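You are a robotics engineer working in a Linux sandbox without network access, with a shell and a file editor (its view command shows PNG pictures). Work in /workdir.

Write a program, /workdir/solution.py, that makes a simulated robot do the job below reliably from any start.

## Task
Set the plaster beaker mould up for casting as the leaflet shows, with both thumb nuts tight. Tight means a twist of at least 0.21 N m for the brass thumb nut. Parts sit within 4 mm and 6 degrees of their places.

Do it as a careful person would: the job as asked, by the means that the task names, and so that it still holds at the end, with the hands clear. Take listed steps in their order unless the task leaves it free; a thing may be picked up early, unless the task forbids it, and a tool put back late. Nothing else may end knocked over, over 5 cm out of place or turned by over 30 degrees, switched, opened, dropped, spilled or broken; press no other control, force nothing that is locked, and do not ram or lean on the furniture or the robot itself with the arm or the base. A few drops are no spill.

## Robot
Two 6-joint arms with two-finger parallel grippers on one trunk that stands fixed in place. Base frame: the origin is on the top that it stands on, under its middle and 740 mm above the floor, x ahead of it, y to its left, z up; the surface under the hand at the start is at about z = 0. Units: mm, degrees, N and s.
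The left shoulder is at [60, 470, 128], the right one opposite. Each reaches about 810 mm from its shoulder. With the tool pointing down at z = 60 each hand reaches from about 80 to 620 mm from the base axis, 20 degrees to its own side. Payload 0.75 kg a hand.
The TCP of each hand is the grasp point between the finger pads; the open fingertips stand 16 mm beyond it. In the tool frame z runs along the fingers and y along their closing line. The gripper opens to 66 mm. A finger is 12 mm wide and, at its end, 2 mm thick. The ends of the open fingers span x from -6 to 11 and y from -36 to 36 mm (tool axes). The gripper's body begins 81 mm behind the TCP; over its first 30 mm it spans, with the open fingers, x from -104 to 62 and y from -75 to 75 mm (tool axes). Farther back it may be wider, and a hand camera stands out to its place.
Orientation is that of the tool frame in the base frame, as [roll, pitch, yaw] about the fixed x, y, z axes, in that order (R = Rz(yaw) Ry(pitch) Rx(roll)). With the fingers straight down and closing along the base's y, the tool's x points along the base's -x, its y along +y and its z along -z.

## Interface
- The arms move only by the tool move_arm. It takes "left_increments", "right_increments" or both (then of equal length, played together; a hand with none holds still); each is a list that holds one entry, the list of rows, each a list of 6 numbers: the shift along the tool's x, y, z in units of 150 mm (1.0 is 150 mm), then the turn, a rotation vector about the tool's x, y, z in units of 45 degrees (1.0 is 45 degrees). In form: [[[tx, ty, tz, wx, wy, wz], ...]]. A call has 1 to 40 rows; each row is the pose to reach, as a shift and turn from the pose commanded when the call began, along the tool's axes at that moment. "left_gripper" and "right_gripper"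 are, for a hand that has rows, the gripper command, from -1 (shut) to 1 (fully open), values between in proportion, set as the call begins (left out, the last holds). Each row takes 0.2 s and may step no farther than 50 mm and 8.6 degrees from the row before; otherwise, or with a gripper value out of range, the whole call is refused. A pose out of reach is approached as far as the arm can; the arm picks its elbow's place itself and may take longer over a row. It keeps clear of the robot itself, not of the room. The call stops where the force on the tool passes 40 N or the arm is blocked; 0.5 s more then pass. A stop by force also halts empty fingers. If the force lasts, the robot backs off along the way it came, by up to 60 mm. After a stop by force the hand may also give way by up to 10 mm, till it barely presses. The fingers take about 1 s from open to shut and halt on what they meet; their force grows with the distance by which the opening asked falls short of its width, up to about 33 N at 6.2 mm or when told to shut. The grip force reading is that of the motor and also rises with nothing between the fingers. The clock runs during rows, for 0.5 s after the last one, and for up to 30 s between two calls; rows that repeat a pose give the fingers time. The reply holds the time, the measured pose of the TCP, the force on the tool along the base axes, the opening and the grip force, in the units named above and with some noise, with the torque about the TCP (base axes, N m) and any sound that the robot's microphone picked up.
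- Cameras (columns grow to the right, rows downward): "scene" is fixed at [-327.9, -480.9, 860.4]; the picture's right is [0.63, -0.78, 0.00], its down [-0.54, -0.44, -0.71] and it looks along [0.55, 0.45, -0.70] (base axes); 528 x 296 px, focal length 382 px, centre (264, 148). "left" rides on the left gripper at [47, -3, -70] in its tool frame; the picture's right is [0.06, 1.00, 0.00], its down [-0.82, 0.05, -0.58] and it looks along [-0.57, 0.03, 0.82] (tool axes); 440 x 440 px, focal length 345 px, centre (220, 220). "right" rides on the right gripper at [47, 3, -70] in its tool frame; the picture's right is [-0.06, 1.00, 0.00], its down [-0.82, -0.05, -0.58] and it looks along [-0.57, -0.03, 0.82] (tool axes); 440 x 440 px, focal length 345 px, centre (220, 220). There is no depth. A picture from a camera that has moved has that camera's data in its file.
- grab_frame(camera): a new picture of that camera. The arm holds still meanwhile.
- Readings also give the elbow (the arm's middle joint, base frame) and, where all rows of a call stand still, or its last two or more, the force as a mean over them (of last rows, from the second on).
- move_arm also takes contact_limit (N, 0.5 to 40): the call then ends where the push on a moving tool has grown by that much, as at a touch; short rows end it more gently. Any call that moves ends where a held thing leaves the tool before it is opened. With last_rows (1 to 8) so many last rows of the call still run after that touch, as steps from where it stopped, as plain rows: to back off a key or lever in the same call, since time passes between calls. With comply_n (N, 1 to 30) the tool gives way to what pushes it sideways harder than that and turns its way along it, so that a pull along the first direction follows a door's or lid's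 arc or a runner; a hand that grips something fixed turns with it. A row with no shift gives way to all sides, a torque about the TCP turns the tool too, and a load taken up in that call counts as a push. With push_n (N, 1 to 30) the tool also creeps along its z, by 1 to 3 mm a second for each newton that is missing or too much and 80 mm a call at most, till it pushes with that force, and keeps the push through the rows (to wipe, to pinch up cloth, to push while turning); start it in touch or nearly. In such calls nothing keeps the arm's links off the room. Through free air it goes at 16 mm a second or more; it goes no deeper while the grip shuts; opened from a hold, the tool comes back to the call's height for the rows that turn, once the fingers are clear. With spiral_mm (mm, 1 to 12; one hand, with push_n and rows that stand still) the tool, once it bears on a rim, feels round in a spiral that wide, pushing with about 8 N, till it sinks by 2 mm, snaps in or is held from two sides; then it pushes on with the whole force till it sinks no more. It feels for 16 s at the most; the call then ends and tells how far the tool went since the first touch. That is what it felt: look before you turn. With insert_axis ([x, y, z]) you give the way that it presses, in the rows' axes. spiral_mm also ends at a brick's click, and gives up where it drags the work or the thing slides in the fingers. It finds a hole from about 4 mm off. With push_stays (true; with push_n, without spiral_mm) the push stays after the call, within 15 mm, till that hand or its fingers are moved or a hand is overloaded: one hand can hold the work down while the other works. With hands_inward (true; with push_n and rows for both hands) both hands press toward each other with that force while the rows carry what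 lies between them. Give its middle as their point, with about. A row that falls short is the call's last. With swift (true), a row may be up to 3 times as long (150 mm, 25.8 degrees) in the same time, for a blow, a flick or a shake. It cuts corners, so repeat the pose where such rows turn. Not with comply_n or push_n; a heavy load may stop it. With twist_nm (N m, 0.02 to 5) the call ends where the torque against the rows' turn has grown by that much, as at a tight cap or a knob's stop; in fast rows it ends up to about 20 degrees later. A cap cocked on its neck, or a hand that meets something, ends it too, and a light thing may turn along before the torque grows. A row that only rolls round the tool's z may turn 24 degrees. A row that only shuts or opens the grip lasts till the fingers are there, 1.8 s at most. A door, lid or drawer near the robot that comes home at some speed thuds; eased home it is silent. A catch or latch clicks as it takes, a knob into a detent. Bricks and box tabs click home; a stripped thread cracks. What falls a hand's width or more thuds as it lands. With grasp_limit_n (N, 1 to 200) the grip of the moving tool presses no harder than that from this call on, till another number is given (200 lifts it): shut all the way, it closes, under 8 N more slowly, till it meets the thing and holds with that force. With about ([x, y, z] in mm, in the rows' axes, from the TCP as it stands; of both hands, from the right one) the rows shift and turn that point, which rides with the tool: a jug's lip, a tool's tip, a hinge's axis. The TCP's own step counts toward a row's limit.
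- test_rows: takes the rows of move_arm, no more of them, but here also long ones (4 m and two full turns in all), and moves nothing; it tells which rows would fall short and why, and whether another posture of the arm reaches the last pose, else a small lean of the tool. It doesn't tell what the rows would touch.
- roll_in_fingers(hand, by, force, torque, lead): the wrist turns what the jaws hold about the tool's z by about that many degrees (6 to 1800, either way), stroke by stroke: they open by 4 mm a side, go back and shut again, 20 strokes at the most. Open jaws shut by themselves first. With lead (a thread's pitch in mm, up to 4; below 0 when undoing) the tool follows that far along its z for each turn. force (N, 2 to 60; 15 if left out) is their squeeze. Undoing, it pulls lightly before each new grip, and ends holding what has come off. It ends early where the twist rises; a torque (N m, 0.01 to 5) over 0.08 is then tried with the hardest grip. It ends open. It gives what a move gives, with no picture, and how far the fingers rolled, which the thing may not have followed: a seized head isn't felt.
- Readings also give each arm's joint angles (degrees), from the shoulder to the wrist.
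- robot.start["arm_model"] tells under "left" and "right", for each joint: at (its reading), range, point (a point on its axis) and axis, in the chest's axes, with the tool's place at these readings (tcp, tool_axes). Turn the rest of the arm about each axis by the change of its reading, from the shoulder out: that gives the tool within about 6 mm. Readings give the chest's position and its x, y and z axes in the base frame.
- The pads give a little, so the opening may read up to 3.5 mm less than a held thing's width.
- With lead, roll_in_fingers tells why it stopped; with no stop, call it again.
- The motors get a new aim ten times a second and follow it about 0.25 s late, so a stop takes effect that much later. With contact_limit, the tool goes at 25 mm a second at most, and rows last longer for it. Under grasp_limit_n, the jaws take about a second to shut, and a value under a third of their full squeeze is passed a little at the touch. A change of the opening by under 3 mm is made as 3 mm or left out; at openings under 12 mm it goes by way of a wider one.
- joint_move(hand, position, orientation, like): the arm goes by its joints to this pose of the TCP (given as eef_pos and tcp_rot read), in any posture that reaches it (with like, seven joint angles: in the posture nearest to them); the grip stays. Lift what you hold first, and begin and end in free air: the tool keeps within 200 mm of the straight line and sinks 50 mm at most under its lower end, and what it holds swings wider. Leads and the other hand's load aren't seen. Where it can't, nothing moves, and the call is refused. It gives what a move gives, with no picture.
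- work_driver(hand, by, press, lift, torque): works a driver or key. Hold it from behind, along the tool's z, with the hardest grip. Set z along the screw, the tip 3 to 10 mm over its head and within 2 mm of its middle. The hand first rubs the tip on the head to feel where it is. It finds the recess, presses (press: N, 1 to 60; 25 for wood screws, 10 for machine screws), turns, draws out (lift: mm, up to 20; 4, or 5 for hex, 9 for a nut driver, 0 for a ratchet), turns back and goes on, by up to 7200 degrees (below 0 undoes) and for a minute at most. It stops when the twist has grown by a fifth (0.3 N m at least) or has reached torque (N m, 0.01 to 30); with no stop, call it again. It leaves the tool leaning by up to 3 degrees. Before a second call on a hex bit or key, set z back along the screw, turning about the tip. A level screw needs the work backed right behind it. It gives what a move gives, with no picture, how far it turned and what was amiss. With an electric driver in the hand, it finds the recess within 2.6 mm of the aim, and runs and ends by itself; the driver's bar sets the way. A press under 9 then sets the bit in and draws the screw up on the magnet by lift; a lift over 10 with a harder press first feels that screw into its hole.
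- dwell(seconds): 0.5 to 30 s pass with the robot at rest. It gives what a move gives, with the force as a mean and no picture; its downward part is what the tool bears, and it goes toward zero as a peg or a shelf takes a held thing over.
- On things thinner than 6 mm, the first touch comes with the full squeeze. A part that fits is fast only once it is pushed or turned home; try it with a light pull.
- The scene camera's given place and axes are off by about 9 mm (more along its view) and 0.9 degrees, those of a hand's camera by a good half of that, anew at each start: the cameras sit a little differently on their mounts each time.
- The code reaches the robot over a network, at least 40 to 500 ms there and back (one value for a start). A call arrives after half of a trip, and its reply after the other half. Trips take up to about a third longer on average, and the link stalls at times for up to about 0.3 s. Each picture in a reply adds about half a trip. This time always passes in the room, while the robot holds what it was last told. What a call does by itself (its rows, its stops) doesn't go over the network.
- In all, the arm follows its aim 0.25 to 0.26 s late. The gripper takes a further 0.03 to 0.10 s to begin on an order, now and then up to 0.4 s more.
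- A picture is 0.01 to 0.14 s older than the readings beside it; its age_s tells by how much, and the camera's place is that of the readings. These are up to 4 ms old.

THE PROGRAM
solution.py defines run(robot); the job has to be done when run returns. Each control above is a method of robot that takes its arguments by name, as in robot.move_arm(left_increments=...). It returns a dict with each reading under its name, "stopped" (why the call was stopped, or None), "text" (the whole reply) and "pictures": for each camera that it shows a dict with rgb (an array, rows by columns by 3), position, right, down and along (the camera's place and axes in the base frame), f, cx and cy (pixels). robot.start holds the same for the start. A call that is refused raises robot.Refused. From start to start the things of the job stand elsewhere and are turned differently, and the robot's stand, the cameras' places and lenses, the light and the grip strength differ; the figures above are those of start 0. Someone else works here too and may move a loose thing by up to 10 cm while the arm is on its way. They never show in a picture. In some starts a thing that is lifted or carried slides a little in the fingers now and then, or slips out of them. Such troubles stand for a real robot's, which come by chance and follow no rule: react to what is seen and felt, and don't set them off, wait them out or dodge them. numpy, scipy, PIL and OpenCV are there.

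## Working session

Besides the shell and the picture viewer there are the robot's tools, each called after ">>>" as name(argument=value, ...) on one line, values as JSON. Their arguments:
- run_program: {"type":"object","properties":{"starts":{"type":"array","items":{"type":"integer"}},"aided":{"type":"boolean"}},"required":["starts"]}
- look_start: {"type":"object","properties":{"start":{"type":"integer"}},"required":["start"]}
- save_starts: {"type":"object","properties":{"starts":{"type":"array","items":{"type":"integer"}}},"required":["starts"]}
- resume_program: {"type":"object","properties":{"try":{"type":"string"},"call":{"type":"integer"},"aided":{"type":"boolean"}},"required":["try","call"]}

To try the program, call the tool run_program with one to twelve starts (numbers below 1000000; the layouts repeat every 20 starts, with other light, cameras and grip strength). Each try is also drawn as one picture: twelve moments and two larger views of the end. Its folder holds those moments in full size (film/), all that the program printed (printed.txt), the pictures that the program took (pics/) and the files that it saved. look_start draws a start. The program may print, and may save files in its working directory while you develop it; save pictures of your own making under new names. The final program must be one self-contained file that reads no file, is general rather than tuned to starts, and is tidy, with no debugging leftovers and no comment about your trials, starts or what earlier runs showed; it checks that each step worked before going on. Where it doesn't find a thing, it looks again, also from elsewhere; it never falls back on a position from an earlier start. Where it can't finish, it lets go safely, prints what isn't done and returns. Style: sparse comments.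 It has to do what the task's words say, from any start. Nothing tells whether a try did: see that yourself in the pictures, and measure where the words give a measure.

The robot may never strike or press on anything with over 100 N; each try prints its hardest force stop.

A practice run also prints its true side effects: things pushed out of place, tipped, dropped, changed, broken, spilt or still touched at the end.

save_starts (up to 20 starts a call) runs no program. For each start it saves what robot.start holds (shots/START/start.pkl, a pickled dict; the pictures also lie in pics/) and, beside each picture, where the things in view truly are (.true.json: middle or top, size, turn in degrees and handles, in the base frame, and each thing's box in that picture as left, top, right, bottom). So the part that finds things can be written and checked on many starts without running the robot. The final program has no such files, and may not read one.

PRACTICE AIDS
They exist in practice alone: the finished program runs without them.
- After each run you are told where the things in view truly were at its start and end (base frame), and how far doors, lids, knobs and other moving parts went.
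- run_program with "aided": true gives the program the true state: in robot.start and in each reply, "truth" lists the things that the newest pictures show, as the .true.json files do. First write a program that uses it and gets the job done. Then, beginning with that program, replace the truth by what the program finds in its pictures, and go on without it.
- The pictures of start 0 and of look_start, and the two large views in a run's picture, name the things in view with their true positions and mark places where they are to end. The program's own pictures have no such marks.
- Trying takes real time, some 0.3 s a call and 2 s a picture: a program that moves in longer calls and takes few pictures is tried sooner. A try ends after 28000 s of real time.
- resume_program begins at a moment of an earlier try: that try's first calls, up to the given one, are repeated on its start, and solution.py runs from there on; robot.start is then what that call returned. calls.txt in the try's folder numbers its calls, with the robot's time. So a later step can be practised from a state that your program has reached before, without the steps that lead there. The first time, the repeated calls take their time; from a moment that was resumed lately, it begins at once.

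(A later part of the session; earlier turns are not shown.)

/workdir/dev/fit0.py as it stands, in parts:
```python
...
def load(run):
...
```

>>> run_program(starts=[260,261,262,263,264,265,266,267,268,269])

```text
start 260: the program ran to its end; ended at 1353 s after 834 calls; force stops 0; side effects: none; picture: runs/064_start260/film.png
truly, at the start (base frame, mm): mould clamp base middle [325.0, 25.0, 101.0], turned -90.0 degrees; plaster foot block middle [410.0, 315.0, 29.0], turned -90.0 degrees; plaster mould half middle [269.0, 316.0, 50.0], turned -22.0 degrees; plaster mould half middle [133.0, 261.0, 45.0], turned -57.0 degrees; mould hoop middle [389.0, -351.0, 20.0], turned 28.0 degrees; plaster pouring collar middle [382.0, 199.0, 28.0], turned -144.0 degrees; wooden clamp bar middle [167.0, -244.0, 18.0], turned -21.0 degrees; slip funnel middle [443.0, -2.0, 39.0], turned -104.0 degrees; brass thumb nut middle [272.0, -133.0, 21.0], turned -13.0 degrees; brass thumb nut middle [354.0, -227.0, 21.0], turned -152.0 degrees; mould board middle [325.0, 25.0, 6.0], turned -90.0 degrees; wooden funnel ring middle [415.0, -150.0, 24.0], turned -90.0 degrees; mould leaflet middle [591.0, 320.0, 133.0], turned -90.0 degrees
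truly, at the end (base frame, mm): mould clamp base middle [325.0, 25.0, 101.0], turned -90.0 degrees; plaster foot block middle [326.0, 25.0, 50.0], turned -90.0 degrees; plaster mould half middle [305.0, 26.0, 91.0], turned 90.0 degrees; plaster mould half middle [348.0, 26.0, 91.0], turned -90.0 degrees; mould hoop middle [326.0, 26.0, 112.0], turned 90.0 degrees; plaster pouring collar middle [326.0, 25.0, 137.0], turned -131.0 degrees; wooden clamp bar middle [325.0, 25.0, 159.0], turned 90.0 degrees; slip funnel middle [326.0, 24.0, 172.0], turned -110.0 degrees; brass thumb nut middle [325.0, 113.0, 174.0], turned -2.0 degrees; brass thumb nut middle [325.0, -63.0, 174.0], turned -154.0 degrees; orange t-shirt middle [309.0, 571.0, 35.0], its own corners (two of the hem, then the upper outer ends) [[229.0, 576.0, 2.0], [306.0, 595.0, 2.0], [326.0, 471.0, 1.0], [249.0, 643.0, 3.0]], the middle of its top edge [402.0, 519.0, 2.0], 18% lying open; mould leaflet middle [591.0, 320.0, 133.0], turned -90.0 degrees
The mould is set up.

start 261: the program ran to its end; ended at 1741 s after 982 calls; force stops 0; side effects: none; picture: runs/064_start261/film.png
truly, at the start (base frame, mm): mould clamp base middle [281.0, 10.0, 101.0], turned -169.0 degrees; plaster foot block middle [401.0, 339.0, 29.0], turned 103.0 degrees; plaster mould half middle [302.0, 315.0, 50.0], turned -90.0 degrees; plaster mould half middle [119.0, 285.0, 38.0], turned -87.0 degrees; mould hoop middle [336.0, -332.0, 21.0], turned -102.0 degrees; plaster pouring collar middle [425.0, 200.0, 28.0], turned -90.0 degrees; wooden clamp bar middle [214.0, -297.0, 18.0], turned 73.0 degrees; slip funnel middle [467.0, -66.0, 39.0], turned 74.0 degrees; brass thumb nut middle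 [279.0, -134.0, 21.0], turned 135.0 degrees; brass thumb nut middle [319.0, -236.0, 21.0], turned -103.0 degrees; mould board middle [325.0, 25.0, 6.0], turned -90.0 degrees; wooden funnel ring middle [415.0, -150.0, 24.0], turned -90.0 degrees; mould leaflet middle [590.0, 295.0, 133.0], turned -90.0 degrees
truly, at the end (base frame, mm): mould clamp base middle [282.0, 8.0, 101.0], turned -169.0 degrees; plaster foot block middle [283.0, 8.0, 50.0], turned 11.0 degrees; plaster mould half middle [288.0, -14.0, 91.0], turned -170.0 degrees; plaster mould half middle [280.0, 29.0, 91.0], turned 10.0 degrees; mould hoop middle [284.0, 7.0, 113.0], turned -170.0 degrees; plaster pouring collar middle [284.0, 7.0, 137.0], turned -112.0 degrees; wooden clamp bar middle [282.0, 7.0, 159.0], turned -169.0 degrees; slip funnel middle [281.0, 7.0, 172.0], turned 103.0 degrees; brass thumb nut middle [369.0, 25.0, 174.0], turned 42.0 degrees; brass thumb nut middle [196.0, -9.0, 174.0], turned -86.0 degrees; orange t-shirt middle [309.0, 571.0, 35.0], its own corners (two of the hem, then the upper outer ends) [[229.0, 576.0, 2.0], [306.0, 595.0, 2.0], [326.0, 471.0, 1.0], [249.0, 643.0, 3.0]], the middle of its top edge [402.0, 519.0, 2.0], 18% lying open; mould leaflet middle [590.0, 295.0, 133.0], turned -90.0 degrees; wooden funnel ring middle [415.0, -150.0, 24.0], turned -90.0 degrees
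The mould is set up.

start 262: the program ran to its end; ended at 1616 s after 855 calls; force stops 0; side effects: none; picture: runs/064_start262/film.png
truly, at the start (base frame, mm): mould clamp base middle [312.0, 119.0, 101.0], turned 90.0 degrees; plaster foot block middle [460.0, 365.0, 29.0], turned -90.0 degrees; plaster mould half middle [365.0, 331.0, 50.0], turned 107.0 degrees; plaster mould half middle [273.0, 333.0, 50.0], turned 101.0 degrees; mould hoop middle [485.0, -268.0, 21.0], turned 154.0 degrees; plaster pouring collar middle [445.0, 201.0, 28.0], turned 176.0 degrees; wooden clamp bar middle [173.0, -194.0, 14.0], turned 127.0 degrees; slip funnel middle [511.0, -21.0, 39.0], turned -100.0 degrees; brass thumb nut middle [352.0, -68.0, 21.0], turned 7.0 degrees; brass thumb nut middle [330.0, -236.0, 21.0], turned -174.0 degrees; mould board middle [375.0, 75.0, 6.0], turned -90.0 degrees; wooden funnel ring middle [465.0, -100.0, 24.0], turned -90.0 degrees; mould leaflet middle [640.0, 345.0, 133.0], turned -90.0 degrees
truly, at the end (base frame, mm): mould clamp base middle [311.0, 119.0, 101.0], turned 90.0 degrees; plaster foot block middle [312.0, 118.0, 50.0], turned -90.0 degrees; plaster mould half middle [290.0, 118.0, 91.0], turned 91.0 degrees; plaster mould half middle [334.0, 118.0, 91.0], turned -89.0 degrees; mould hoop middle [312.0, 118.0, 111.0], turned 91.0 degrees; plaster pouring collar middle [311.0, 118.0, 137.0], turned 162.0 degrees; wooden clamp bar middle [311.0, 118.0, 159.0], turned 90.0 degrees; slip funnel middle [310.0, 119.0, 172.0], turned -109.0 degrees; brass thumb nut middle [311.0, 207.0, 174.0], turned 19.0 degrees; brass thumb nut middle [311.0, 31.0, 174.0], turned 105.0 degrees; orange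 t-shirt middle [359.0, 621.0, 35.0], its own corners (two of the hem, then the upper outer ends) [[279.0, 626.0, 2.0], [356.0, 645.0, 2.0], [376.0, 521.0, 1.0], [299.0, 693.0, 3.0]], the middle of its top edge [452.0, 569.0, 2.0], 18% lying open; mould leaflet middle [640.0, 345.0, 133.0], turned -90.0 degrees
The mould is set up.

start 263: the program ran to its end; ended at 2566 s after 1183 calls; force stops 0; side effects: none; picture: runs/064_start263/film.png
truly, at the start (base frame, mm): mould clamp base middle [345.0, -37.0, 101.0], turned -170.0 degrees; plaster foot block middle [456.0, 325.0, 29.0], turned -94.0 degrees; plaster mould half middle [362.0, 330.0, 50.0], turned -93.0 degrees; plaster mould half middle [206.0, 327.0, 48.0], turned 171.0 degrees; mould hoop middle [494.0, -333.0, 21.0], turned -114.0 degrees; plaster pouring collar middle [462.0, 159.0, 28.0], turned 95.0 degrees; wooden clamp bar middle [280.0, -305.0, 18.0], turned 93.0 degrees; slip funnel middle [465.0, -200.0, 43.0], turned -90.0 degrees; brass thumb nut middle [377.0, -219.0, 21.0], turned -103.0 degrees; brass thumb nut middle [381.0, -347.0, 21.0], turned 115.0 degrees; mould board middle [375.0, -25.0, 6.0], turned -90.0 degrees; wooden funnel ring middle [465.0, -200.0, 24.0], turned -90.0 degrees; mould leaflet middle [640.0, 245.0, 133.0], turned -90.0 degrees
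truly, at the end (base frame, mm): mould clamp base middle [347.0, -37.0, 101.0], turned -170.0 degrees; plaster foot block middle [347.0, -36.0, 50.0], turned 10.0 degrees; plaster mould half middle [351.0, -58.0, 91.0], turned -170.0 degrees; plaster mould half middle [344.0, -14.0, 91.0], turned 10.0 degrees; mould hoop middle [347.0, -36.0, 112.0], turned 11.0 degrees; plaster pouring collar middle [348.0, -36.0, 137.0], turned 162.0 degrees; wooden clamp bar middle [347.0, -38.0, 159.0], turned 10.0 degrees; slip funnel middle [346.0, -38.0, 172.0], turned -67.0 degrees; brass thumb nut middle [434.0, -22.0, 174.0], turned -108.0 degrees; brass thumb nut middle [260.0, -52.0, 174.0], turned 145.0 degrees; orange t-shirt middle [359.0, 521.0, 35.0], its own corners (two of the hem, then the upper outer ends) [[279.0, 526.0, 2.0], [356.0, 545.0, 2.0], [376.0, 421.0, 1.0], [299.0, 593.0, 3.0]], the middle of its top edge [452.0, 469.0, 2.0], 18% lying open
The mould is set up.

start 264: the program ran to its end; ended at 1496 s after 941 calls; force stops 0; side effects: none; picture: runs/064_start264/film.png
truly, at the start (base frame, mm): mould clamp base middle [369.0, 43.0, 101.0], turned 2.0 degrees; plaster foot block middle [460.0, 365.0, 29.0], turned -90.0 degrees; plaster mould half middle [352.0, 365.0, 50.0], turned -90.0 degrees; plaster mould half middle [238.0, 321.0, 50.0], turned 136.0 degrees; mould hoop middle [507.0, -235.0, 21.0], turned 25.0 degrees; plaster pouring collar middle [368.0, 180.0, 28.0], turned -150.0 degrees; wooden clamp bar middle [192.0, -226.0, 16.0], turned 27.0 degrees; slip funnel middle [465.0, -100.0, 43.0], turned -90.0 degrees; brass thumb nut middle [365.0, -94.0, 21.0], turned 76.0 degrees; brass thumb nut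 middle [330.0, -227.0, 21.0], turned -10.0 degrees; mould board middle [375.0, 75.0, 6.0], turned -90.0 degrees; wooden funnel ring middle [465.0, -100.0, 24.0], turned -90.0 degrees; mould leaflet middle [640.0, 345.0, 133.0], turned -90.0 degrees
truly, at the end (base frame, mm): mould clamp base middle [369.0, 42.0, 101.0], turned 2.0 degrees; plaster foot block middle [369.0, 42.0, 50.0], turned -179.0 degrees; plaster mould half middle [371.0, 21.0, 91.0], turned -178.0 degrees; plaster mould half middle [369.0, 65.0, 91.0], turned 2.0 degrees; mould hoop middle [370.0, 43.0, 113.0], turned 2.0 degrees; plaster pouring collar middle [369.0, 43.0, 137.0], turned 51.0 degrees; wooden clamp bar middle [370.0, 42.0, 159.0], turned -178.0 degrees; slip funnel middle [370.0, 41.0, 172.0], turned -60.0 degrees; brass thumb nut middle [281.0, 39.0, 174.0], turned 77.0 degrees; brass thumb nut middle [457.0, 45.0, 174.0], turned -119.0 degrees; orange t-shirt middle [359.0, 621.0, 35.0], its own corners (two of the hem, then the upper outer ends) [[279.0, 626.0, 2.0], [356.0, 645.0, 2.0], [376.0, 521.0, 1.0], [299.0, 693.0, 3.0]], the middle of its top edge [452.0, 569.0, 2.0], 18% lying open; mould leaflet middle [640.0, 345.0, 133.0], turned -90.0 degrees
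The mould is set up.

start 265: the program ran to its end; ended at 1758 s after 957 calls; force stops 0; side effects: none; picture: runs/064_start265/film.png
truly, at the start (base frame, mm): mould clamp base middle [315.0, 182.0, 101.0], turned 1.0 degrees; plaster foot block middle [472.0, 431.0, 29.0], turned -73.0 degrees; plaster mould half middle [352.0, 365.0, 50.0], turned -90.0 degrees; plaster mould half middle [242.0, 436.0, 50.0], turned 102.0 degrees; mould hoop middle [497.0, -287.0, 19.0], turned 36.0 degrees; plaster pouring collar middle [386.0, 51.0, 28.0], turned 2.0 degrees; wooden clamp bar middle [201.0, -184.0, 15.0], turned -77.0 degrees; slip funnel middle [465.0, -100.0, 43.0], turned -90.0 degrees; brass thumb nut middle [340.0, -51.0, 21.0], turned -61.0 degrees; brass thumb nut middle [351.0, -291.0, 21.0], turned 130.0 degrees; wooden funnel ring middle [465.0, -100.0, 24.0], turned -90.0 degrees; mould board middle [375.0, 75.0, 6.0], turned -90.0 degrees; mould leaflet middle [640.0, 345.0, 133.0], turned -90.0 degrees
truly, at the end (base frame, mm): mould clamp base middle [316.0, 182.0, 101.0], turned 1.0 degrees; plaster foot block middle [317.0, 182.0, 50.0], turned 1.0 degrees; plaster mould half middle [317.0, 159.0, 91.0], turned -179.0 degrees; plaster mould half middle [316.0, 203.0, 91.0], turned 1.0 degrees; mould hoop middle [317.0, 181.0, 113.0], turned -179.0 degrees; plaster pouring collar middle [317.0, 182.0, 137.0], turned 0.0 degrees; wooden clamp bar middle [316.0, 182.0, 159.0], turned 1.0 degrees; slip funnel middle [316.0, 183.0, 172.0], turned -77.0 degrees; brass thumb nut middle [404.0, 184.0, 174.0], turned -60.0 degrees; brass thumb nut middle [228.0, 181.0, 174.0], turned 123.0 degrees; orange t-shirt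 middle [359.0, 621.0, 35.0], its own corners (two of the hem, then the upper outer ends) [[279.0, 626.0, 2.0], [356.0, 645.0, 2.0], [376.0, 521.0, 1.0], [299.0, 693.0, 3.0]], the middle of its top edge [452.0, 569.0, 2.0], 18% lying open; mould leaflet middle [640.0, 345.0, 133.0], turned -90.0 degrees
The mould is set up.

start 266: the program ran to its end; ended at 1592 s after 879 calls; force stops 0; side effects: none; picture: runs/064_start266/film.png
truly, at the start (base frame, mm): mould clamp base middle [325.0, 25.0, 101.0], turned -90.0 degrees; plaster foot block middle [410.0, 315.0, 29.0], turned -90.0 degrees; plaster mould half middle [302.0, 315.0, 50.0], turned -90.0 degrees; plaster mould half middle [203.0, 253.0, 50.0], turned 67.0 degrees; mould hoop middle [453.0, -312.0, 21.0], turned -16.0 degrees; plaster pouring collar middle [333.0, 196.0, 28.0], turned -88.0 degrees; wooden clamp bar middle [157.0, -230.0, 17.0], turned 139.0 degrees; slip funnel middle [438.0, -67.0, 39.0], turned -84.0 degrees; brass thumb nut middle [352.0, -174.0, 21.0], turned -152.0 degrees; brass thumb nut middle [346.0, -250.0, 21.0], turned -3.0 degrees; mould board middle [325.0, 25.0, 6.0], turned -90.0 degrees; wooden funnel ring middle [415.0, -150.0, 24.0], turned -90.0 degrees; mould leaflet middle [594.0, 294.0, 133.0], turned -89.0 degrees
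truly, at the end (base frame, mm): mould clamp base middle [326.0, 25.0, 101.0], turned -90.0 degrees; plaster foot block middle [326.0, 24.0, 50.0], turned -91.0 degrees; plaster mould half middle [304.0, 24.0, 91.0], turned 90.0 degrees; plaster mould half middle [348.0, 24.0, 91.0], turned -90.0 degrees; mould hoop middle [326.0, 24.0, 112.0], turned 90.0 degrees; plaster pouring collar middle [326.0, 25.0, 137.0], turned -96.0 degrees; wooden clamp bar middle [325.0, 24.0, 159.0], turned 90.0 degrees; slip funnel middle [325.0, 24.0, 172.0], turned -140.0 degrees; brass thumb nut middle [325.0, -63.0, 174.0], turned -155.0 degrees; brass thumb nut middle [326.0, 113.0, 174.0], turned -155.0 degrees; orange t-shirt middle [309.0, 571.0, 35.0], its own corners (two of the hem, then the upper outer ends) [[229.0, 576.0, 2.0], [306.0, 595.0, 2.0], [326.0, 471.0, 1.0], [249.0, 643.0, 3.0]], the middle of its top edge [402.0, 519.0, 2.0], 18% lying open; mould leaflet middle [594.0, 294.0, 133.0], turned -89.0 degrees; wooden funnel ring middle [415.0, -150.0, 24.0], turned -90.0 degrees
The mould is set up.

start 267: the program ran to its end; ended at 1442 s after 892 calls; force stops 0; side effects: none; picture: runs/064_start267/film.png
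truly, at the start (base frame, mm): mould clamp base middle [356.0, 55.0, 101.0], turned 171.0 degrees; plaster foot block middle [410.0, 315.0, 29.0], turned -90.0 degrees; plaster mould half middle [302.0, 315.0, 50.0], turned -90.0 degrees; plaster mould half middle [151.0, 268.0, 47.0], turned 16.0 degrees; mould hoop middle [416.0, -253.0, 21.0], turned -99.0 degrees; plaster pouring collar middle [345.0, 200.0, 28.0], turned -12.0 degrees; wooden clamp bar middle [219.0, -261.0, 18.0], turned 101.0 degrees; slip funnel middle [399.0, -76.0, 39.0], turned -176.0 degrees; brass thumb nut middle [342.0, -78.0, 21.0], turned -87.0 degrees; brass thumb nut middle [370.0, -356.0, 13.0], turned 87.0 degrees; wooden funnel ring middle [415.0, -150.0, 24.0], turned -90.0 degrees; mould board middle [325.0, 25.0, 6.0], turned -90.0 degrees; mould leaflet middle [593.0, 306.0, 133.0], turned -90.0 degrees
truly, at the end (base frame, mm): mould clamp base middle [355.0, 57.0, 101.0], turned 171.0 degrees; plaster foot block middle [355.0, 57.0, 50.0], turned 171.0 degrees; plaster mould half middle [352.0, 36.0, 91.0], turned 171.0 degrees; plaster mould half middle [359.0, 79.0, 91.0], turned -10.0 degrees; mould hoop middle [355.0, 58.0, 112.0], turned 170.0 degrees; plaster pouring collar middle [355.0, 58.0, 137.0], turned -37.0 degrees; wooden clamp bar middle [354.0, 58.0, 159.0], turned 171.0 degrees; slip funnel middle [355.0, 59.0, 172.0], turned -169.0 degrees; brass thumb nut middle [268.0, 70.0, 174.0], turned -65.0 degrees; brass thumb nut middle [442.0, 44.0, 174.0], turned -162.0 degrees; orange t-shirt middle [309.0, 571.0, 35.0], its own corners (two of the hem, then the upper outer ends) [[229.0, 576.0, 2.0], [306.0, 595.0, 2.0], [326.0, 471.0, 1.0], [249.0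, 643.0, 3.0]], the middle of its top edge [402.0, 519.0, 2.0], 18% lying open; mould leaflet middle [593.0, 306.0, 133.0], turned -90.0 degrees; wooden funnel ring middle [415.0, -150.0, 24.0], turned -90.0 degrees
The mould is set up.

start 268: the program ran to its end; ended at 1775 s after 676 calls; force stops 1, the hardest at 49 N; side effects: none; picture: runs/064_start268/film.png
truly, at the start (base frame, mm): mould clamp base middle [321.0, 50.0, 101.0], turned -112.0 degrees; plaster foot block middle [467.0, 331.0, 29.0], turned 88.0 degrees; plaster mould half middle [358.0, 283.0, 50.0], turned 99.0 degrees; plaster mould half middle [225.0, 286.0, 50.0], turned 84.0 degrees; mould hoop middle [495.0, -313.0, 21.0], turned 127.0 degrees; plaster pouring collar middle [475.0, 150.0, 28.0], turned -90.0 degrees; wooden clamp bar middle [304.0, -260.0, 18.0], turned -35.0 degrees; slip funnel middle [498.0, -51.0, 39.0], turned 76.0 degrees; brass thumb nut middle [502.0, 66.0, 21.0], turned -118.0 degrees; brass thumb nut middle [392.0, -405.0, 13.0], turned 57.0 degrees; mould board middle [375.0, -25.0, 6.0], turned -90.0 degrees; wooden funnel ring middle [465.0, -200.0, 24.0], turned -90.0 degrees; mould leaflet middle [641.0, 237.0, 133.0], turned -90.0 degrees; orange t-shirt middle [359.0, 521.0, 35.0], its own corners (two of the hem, then the upper outer ends) [[279.0, 526.0, 2.0], [356.0, 545.0, 2.0], [376.0, 421.0, 1.0], [299.0, 593.0, 3.0]], the middle of its top edge [452.0, 469.0, 2.0], 18% lying open
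truly, at the end (base frame, mm): mould clamp base middle [321.0, 50.0, 101.0], turned -112.0 degrees; plaster foot block middle [321.0, 51.0, 51.0], turned 68.0 degrees; plaster mould half middle [298.0, 60.0, 92.0], turned 67.0 degrees; plaster mould half middle [420.0, 277.0, 34.0], turned -178.0 degrees; mould hoop middle [420.0, 334.0, 34.0], turned 0.0 degrees; plaster pouring collar middle [475.0, 148.0, 28.0], turned -94.0 degrees; wooden clamp bar middle [304.0, -260.0, 18.0], turned -35.0 degrees; slip funnel middle [498.0, -51.0, 39.0], turned 76.0 degrees; brass thumb nut middle [502.0, 66.0, 21.0], turned -118.0 degrees; brass thumb nut middle [392.0, -405.0, 13.0], turned 57.0 degrees; orange t-shirt middle [359.0, 521.0, 35.0], its own corners (two of the hem, then the upper outer ends) [[279.0, 526.0, 2.0], [356.0, 545.0, 2.0], [376.0, 421.0, 1.0], [299.0, 593.0, 3.0]], the middle of its top edge [452.0, 469.0, 2.0], 18% lying open
Stopped: the foot block can't be brought home.
Stopped: there is no free way.
Not done: foot block, rear half, front half, hoop, collar, bar, first nut, second nut, funnel.

start 269: the program ran to its end; ended at 1884 s after 1023 calls; force stops 0; side effects: none; picture: runs/064_start269/film.png
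truly, at the start (base frame, mm): mould clamp base middle [375.0, 75.0, 101.0], turned -90.0 degrees; plaster foot block middle [460.0, 365.0, 29.0], turned -90.0 degrees; plaster mould half middle [352.0, 365.0, 50.0], turned -90.0 degrees; plaster mould half middle [254.0, 317.0, 50.0], turned 78.0 degrees; mould hoop middle [519.0, -240.0, 21.0], turned 20.0 degrees; plaster pouring collar middle [514.0, -17.0, 28.0], turned 79.0 degrees; wooden clamp bar middle [230.0, -181.0, 18.0], turned -117.0 degrees; slip funnel middle [465.0, -100.0, 43.0], turned -90.0 degrees; brass thumb nut middle [517.0, 65.0, 21.0], turned -156.0 degrees; brass thumb nut middle [341.0, -288.0, 21.0], turned -101.0 degrees; wooden funnel ring middle [465.0, -100.0, 24.0], turned -90.0 degrees; mould board middle [375.0, 75.0, 6.0], turned -90.0 degrees; mould leaflet middle [640.0, 345.0, 133.0], turned -90.0 degrees; orange t-shirt middle [359.0, 621.0, 35.0], its own corners (two of the hem, then the upper outer ends) [[279.0, 626.0, 2.0], [356.0, 645.0, 2.0], [376.0, 521.0, 1.0], [299.0, 693.0, 3.0]], the middle of its top edge [452.0, 569.0, 2.0], 18% lying open
truly, at the end (base frame, mm): mould clamp base middle [375.0, 73.0, 101.0], turned -90.0 degrees; plaster foot block middle [375.0, 73.0, 50.0], turned -90.0 degrees; plaster mould half middle [398.0, 73.0, 91.0], turned -89.0 degrees; plaster mould half middle [354.0, 72.0, 91.0], turned 92.0 degrees; mould hoop middle [376.0, 73.0, 112.0], turned 92.0 degrees; plaster pouring collar middle [375.0, 73.0, 137.0], turned 6.0 degrees; wooden clamp bar middle [374.0, 73.0, 159.0], turned -90.0 degrees; slip funnel middle [375.0, 72.0, 172.0], turned -175.0 degrees; brass thumb nut middle [374.0, -15.0, 174.0], turned -119.0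 degrees; brass thumb nut middle [375.0, 161.0, 174.0], turned 149.0 degrees; orange t-shirt middle [359.0, 621.0, 35.0], its own corners (two of the hem, then the upper outer ends) [[279.0, 626.0, 2.0], [356.0, 645.0, 2.0], [376.0, 521.0, 1.0], [299.0, 693.0, 3.0]], the middle of its top edge [452.0, 569.0, 2.0], 18% lying open; mould leaflet middle [640.0, 345.0, 133.0], turned -90.0 degrees
The mould is set up.
```

```bash
cd /workdir; grep -n "joint_move" runs/064_start268/calls.txt | cut -c1-100; tail -5 runs/064_start268/calls.txt | cut -c1-200; cat dev/pics.py; for s in 260 261 262 263 264 265 266 267 269; do echo $s $(grep joint_move runs/064_start$s/calls.txt | awk '{print $1}'); done
```

```text
2:2 5.2 s joint_move
4:4 10.4 s joint_move
422:422 1014.1 s joint_move
425:425 1019.7 s joint_move
672 1764.7 s grab_frame
673 1771.3 s move_arm
674 1771.5 s grab_frame
675 1774.8 s move_arm
676 1775.0 s grab_frame
# usage: pics.py RUN:call,call RUN:call ... (final-build runs) -> v/a.png
import sys,glob,os,cv2,numpy as np
I=[]
for a in sys.argv[1:]:
    run,ns=a.split(':');C=[l.split() for l in open(f'/workdir/runs/{run}/calls.txt') if 'grab' in l]
    F=sorted([f for f in glob.glob(f'/workdir/runs/{run}/pics/*.png') if not os.path.basename(f).startswith('000')],key=lambda f:int(os.path.basename(f).split('_')[0]))
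    M={int(c[0]):f for c,f in zip(C,F)}
    for n in map(int,ns.split(',')):
        o=cv2.resize(cv2.imread(M[n])[::-1,::-1],(250,250));cv2.putText(o,run[-3:]+':'+str(n),(3,16),0,.55,(0,255,255),1);I.append(o)
while len(I)%6:I.append(I[0]*0)
cv2.imwrite('/workdir/v/a.png',np.vstack([np.hstack(I[i:i+6]) for i in range(0,len(I),6)]))
260 2 4
261 2 4 86 183 259 262
262 2 4
263 2 4 191 316
264 2 4
265 2 4 373 380
266 2 4 60 169
267 2 4
269 2 4
```

View /workdir/runs/064_start268/film.png

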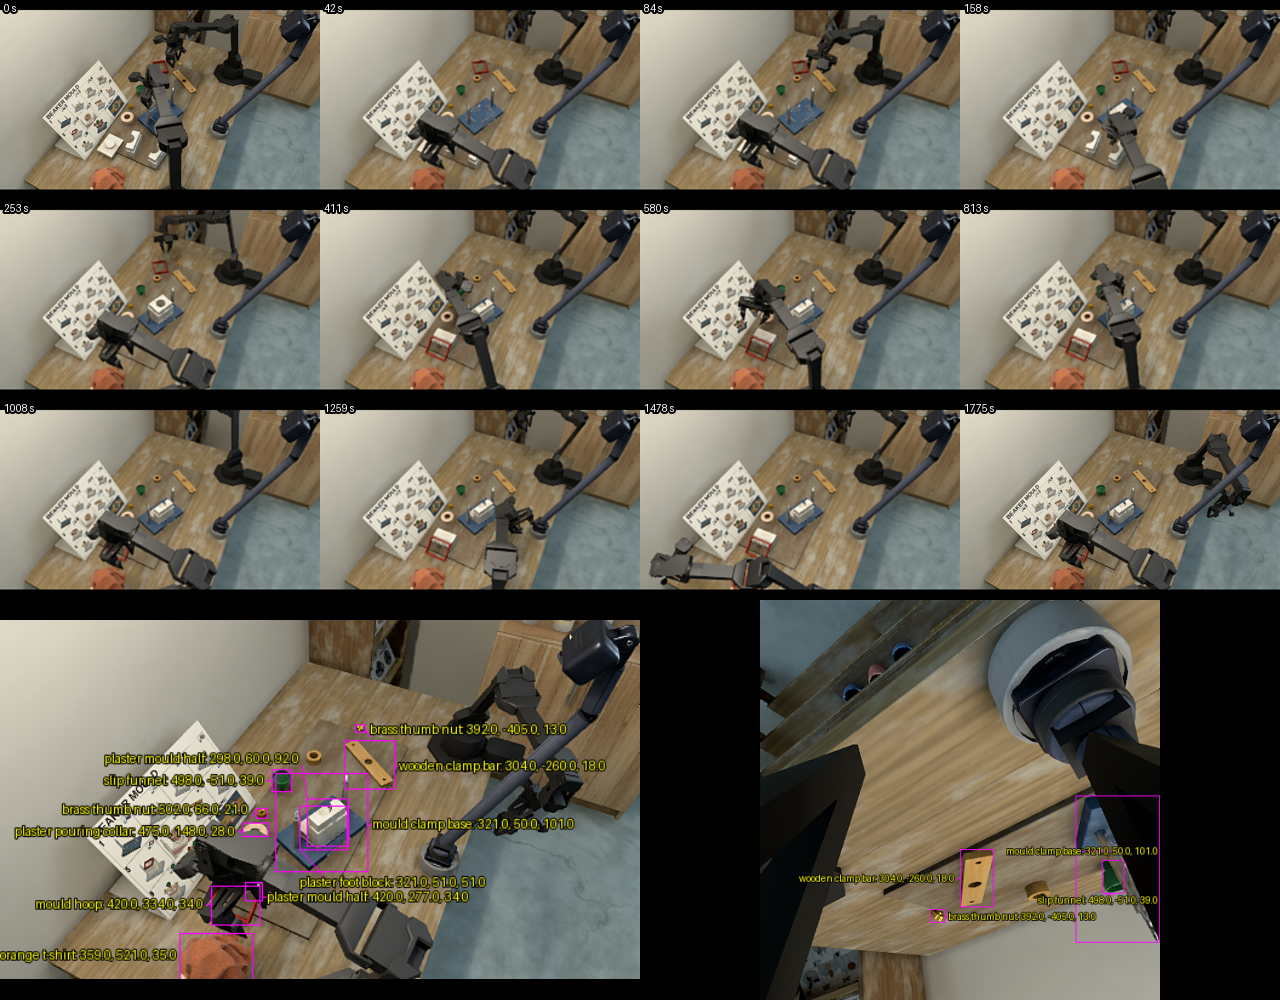

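```bash
cd /workdir && awk '$2>245 && $2<470 && /grab/ {printf "%s(%s) ",$1,$2}' runs/064_start268/calls.txt; L=$(awk '$2>245 && $2<440 && /grab/ {printf "%s,",$1}' runs/064_start268/calls.txt); python3 dev/pics.py 064_start268:${L%,}
```

```text
138(253.3) 140(256.4) 146(265.6) 148(273.1) 162(292.4) 167(299.2) 169(304.6) 172(316.8) 174(319.2) 180(328.4) 184(337.1) 197(360.9) 199(365.7) 201(369.6) 203(374.4) 205(381.1) 207(385.8) 209(392.0) 211(403.5) 214(412.8) 216(416.4) 219(424.8) 221(430.6) 223(436.7) 225(441.2) 228(453.0) 230(456.0) 232(458.9) 234(461.4) 237(468.5) 
```

View /workdir/v/a.png

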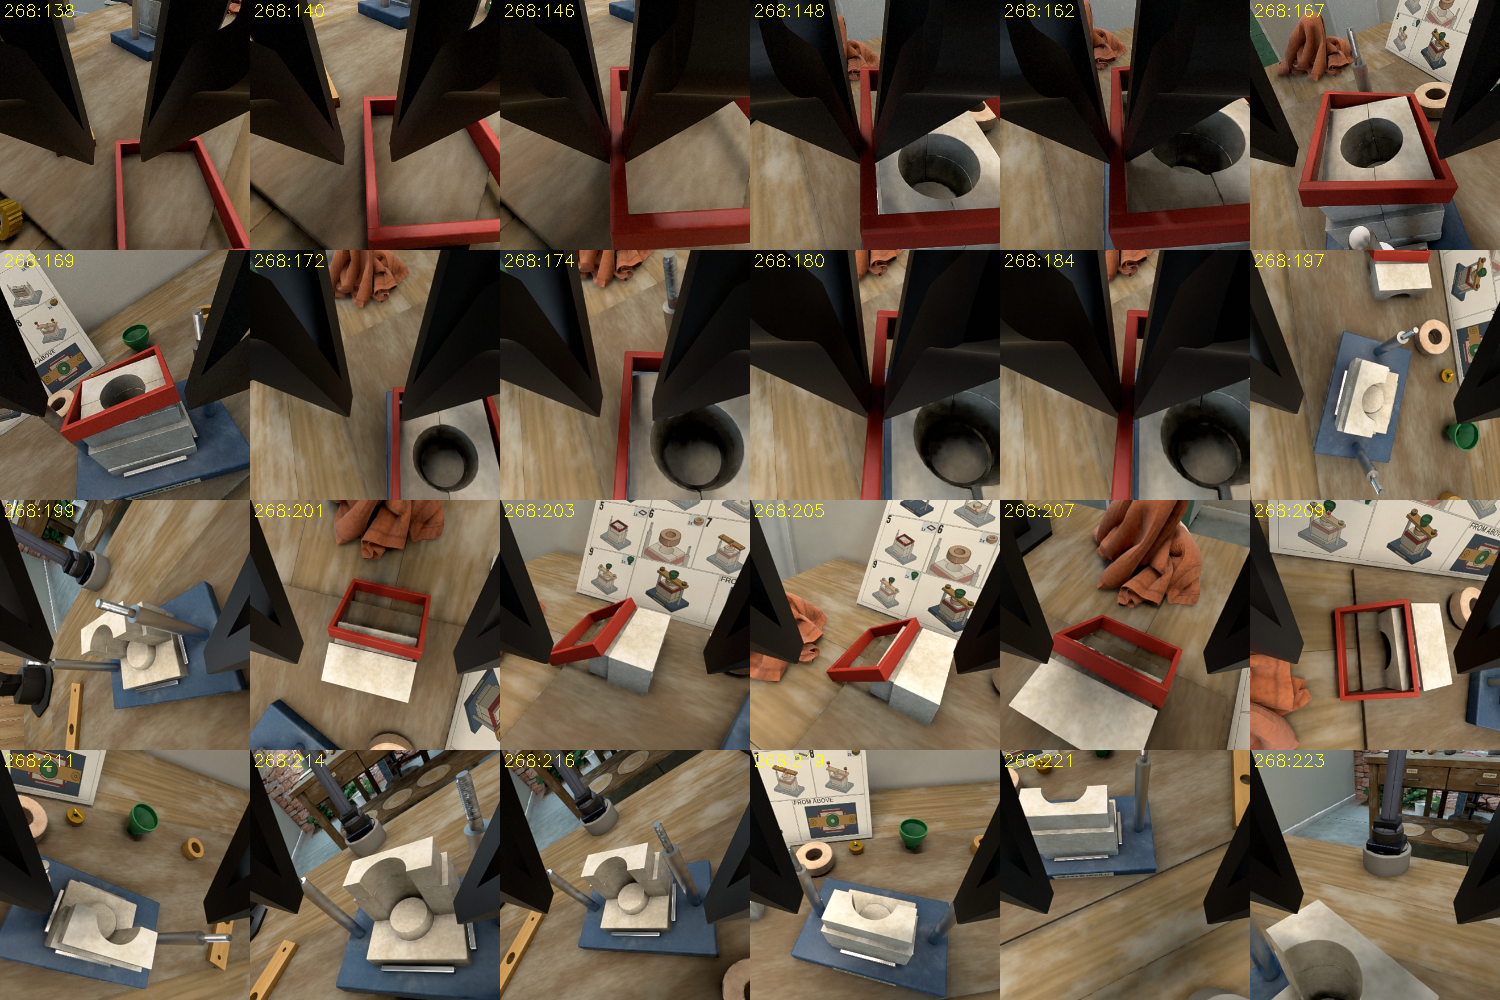

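```bash
cd /workdir && sed -n 412,428p runs/064_start268/calls.txt | tr '\n' ';'; L=$(awk '$2>440 && $2<1040 && /grab/ {n++; if (n%4==1 || $2>985) printf "%s,",$1}' runs/064_start268/calls.txt); echo; echo $L; python3 dev/pics.py 064_start268:${L%,}; python3 - <<'E'
import glob,os,json
run='064_start268'
C=[l.split() for l in open(f'/workdir/runs/{run}/calls.txt') if 'grab' in l]
F=sorted([f for f in glob.glob(f'/workdir/runs/{run}/pics/*.png') if not os.path.basename(f).startswith('000')],key=lambda f:int(os.path.basename(f).split('_')[0]))
for c,f in zip(C,F):
    if 395<int(c[0])<440 or int(c[0])>668:
        j=json.load(open(f[:-3]+'json'));print(c[0],c[1],f.split('_')[-1][:-4],[round(x) for x in j['position']],[round(x,1) for x in j['along']])
E
```

```text
412 980.3 s grab_frame;413 984.8 s move_arm;414 985.0 s grab_frame;415 998.8 s move_arm;416 1001.4 s move_arm;417 1001.5 s grab_frame;418 1006.0 s move_arm;419 1006.2 s grab_frame;420 1008.2 s move_arm;421 1013.2 s move_arm;422 1014.1 s joint_move;423 1015.5 s move_arm;424 1018.8 s move_arm;425 1019.7 s joint_move;426 1021.0 s move_arm;427 1021.2 s grab_frame;428 1025.7 s move_arm;
225,234,243,251,259,268,276,286,295,303,314,322,331,340,348,358,366,374,382,392,401,410,417,419,427,429,431,433,
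397 928.2 left [288, 428, 341] [0.5, -0.4, -0.8]
399 930.7 left [337, 341, 330] [0.3, -0.7, -0.6]
401 933.3 left [279, 299, 310] [-0.2, -0.7, -0.7]
403 944.1 left [441, 546, 246] [0.6, 0.1, -0.8]
405 950.3 left [582, 739, 252] [-0.0, -0.6, -0.8]
408 960.7 left [608, 458, 263] [-0.1, 0.5, -0.9]
410 975.7 left [464, 606, 271] [-0.8, -0.1, -0.6]
412 980.3 left [308, 403, 282] [-0.1, 0.7, -0.7]
414 985.0 left [219, 640, 276] [0.3, -0.3, -0.9]
417 1001.5 right [340, -518, 276] [0.4, -0.4, -0.9]
419 1006.2 right [352, -760, 238] [0.2, 0.6, -0.7]
427 1021.2 left [286, 294, 362] [0.1, -0.8, -0.6]
429 1025.9 left [190, 13, 343] [0.5, 0.2, -0.9]
431 1029.1 left [287, -24, 289] [0.1, 0.4, -0.9]
433 1035.4 left [599, 486, 361] [0.0, 0.0, -1.0]
436 1044.0 left [485, 674, 222] [0.6, -0.7, -0.4]
438 1051.5 left [482, 627, 250] [0.5, -0.7, -0.6]
669 1742.4 left [602, 528, 254] [-0.6, 0.3, -0.8]
672 1764.7 right [117, -209, 268] [-0.5, 0.5, -0.7]
674 1771.5 right [-149, -141, 308] [0.6, 0.3, -0.8]
676 1775.0 right [-190, -14, 239] [0.7, -0.3, -0.6]
```

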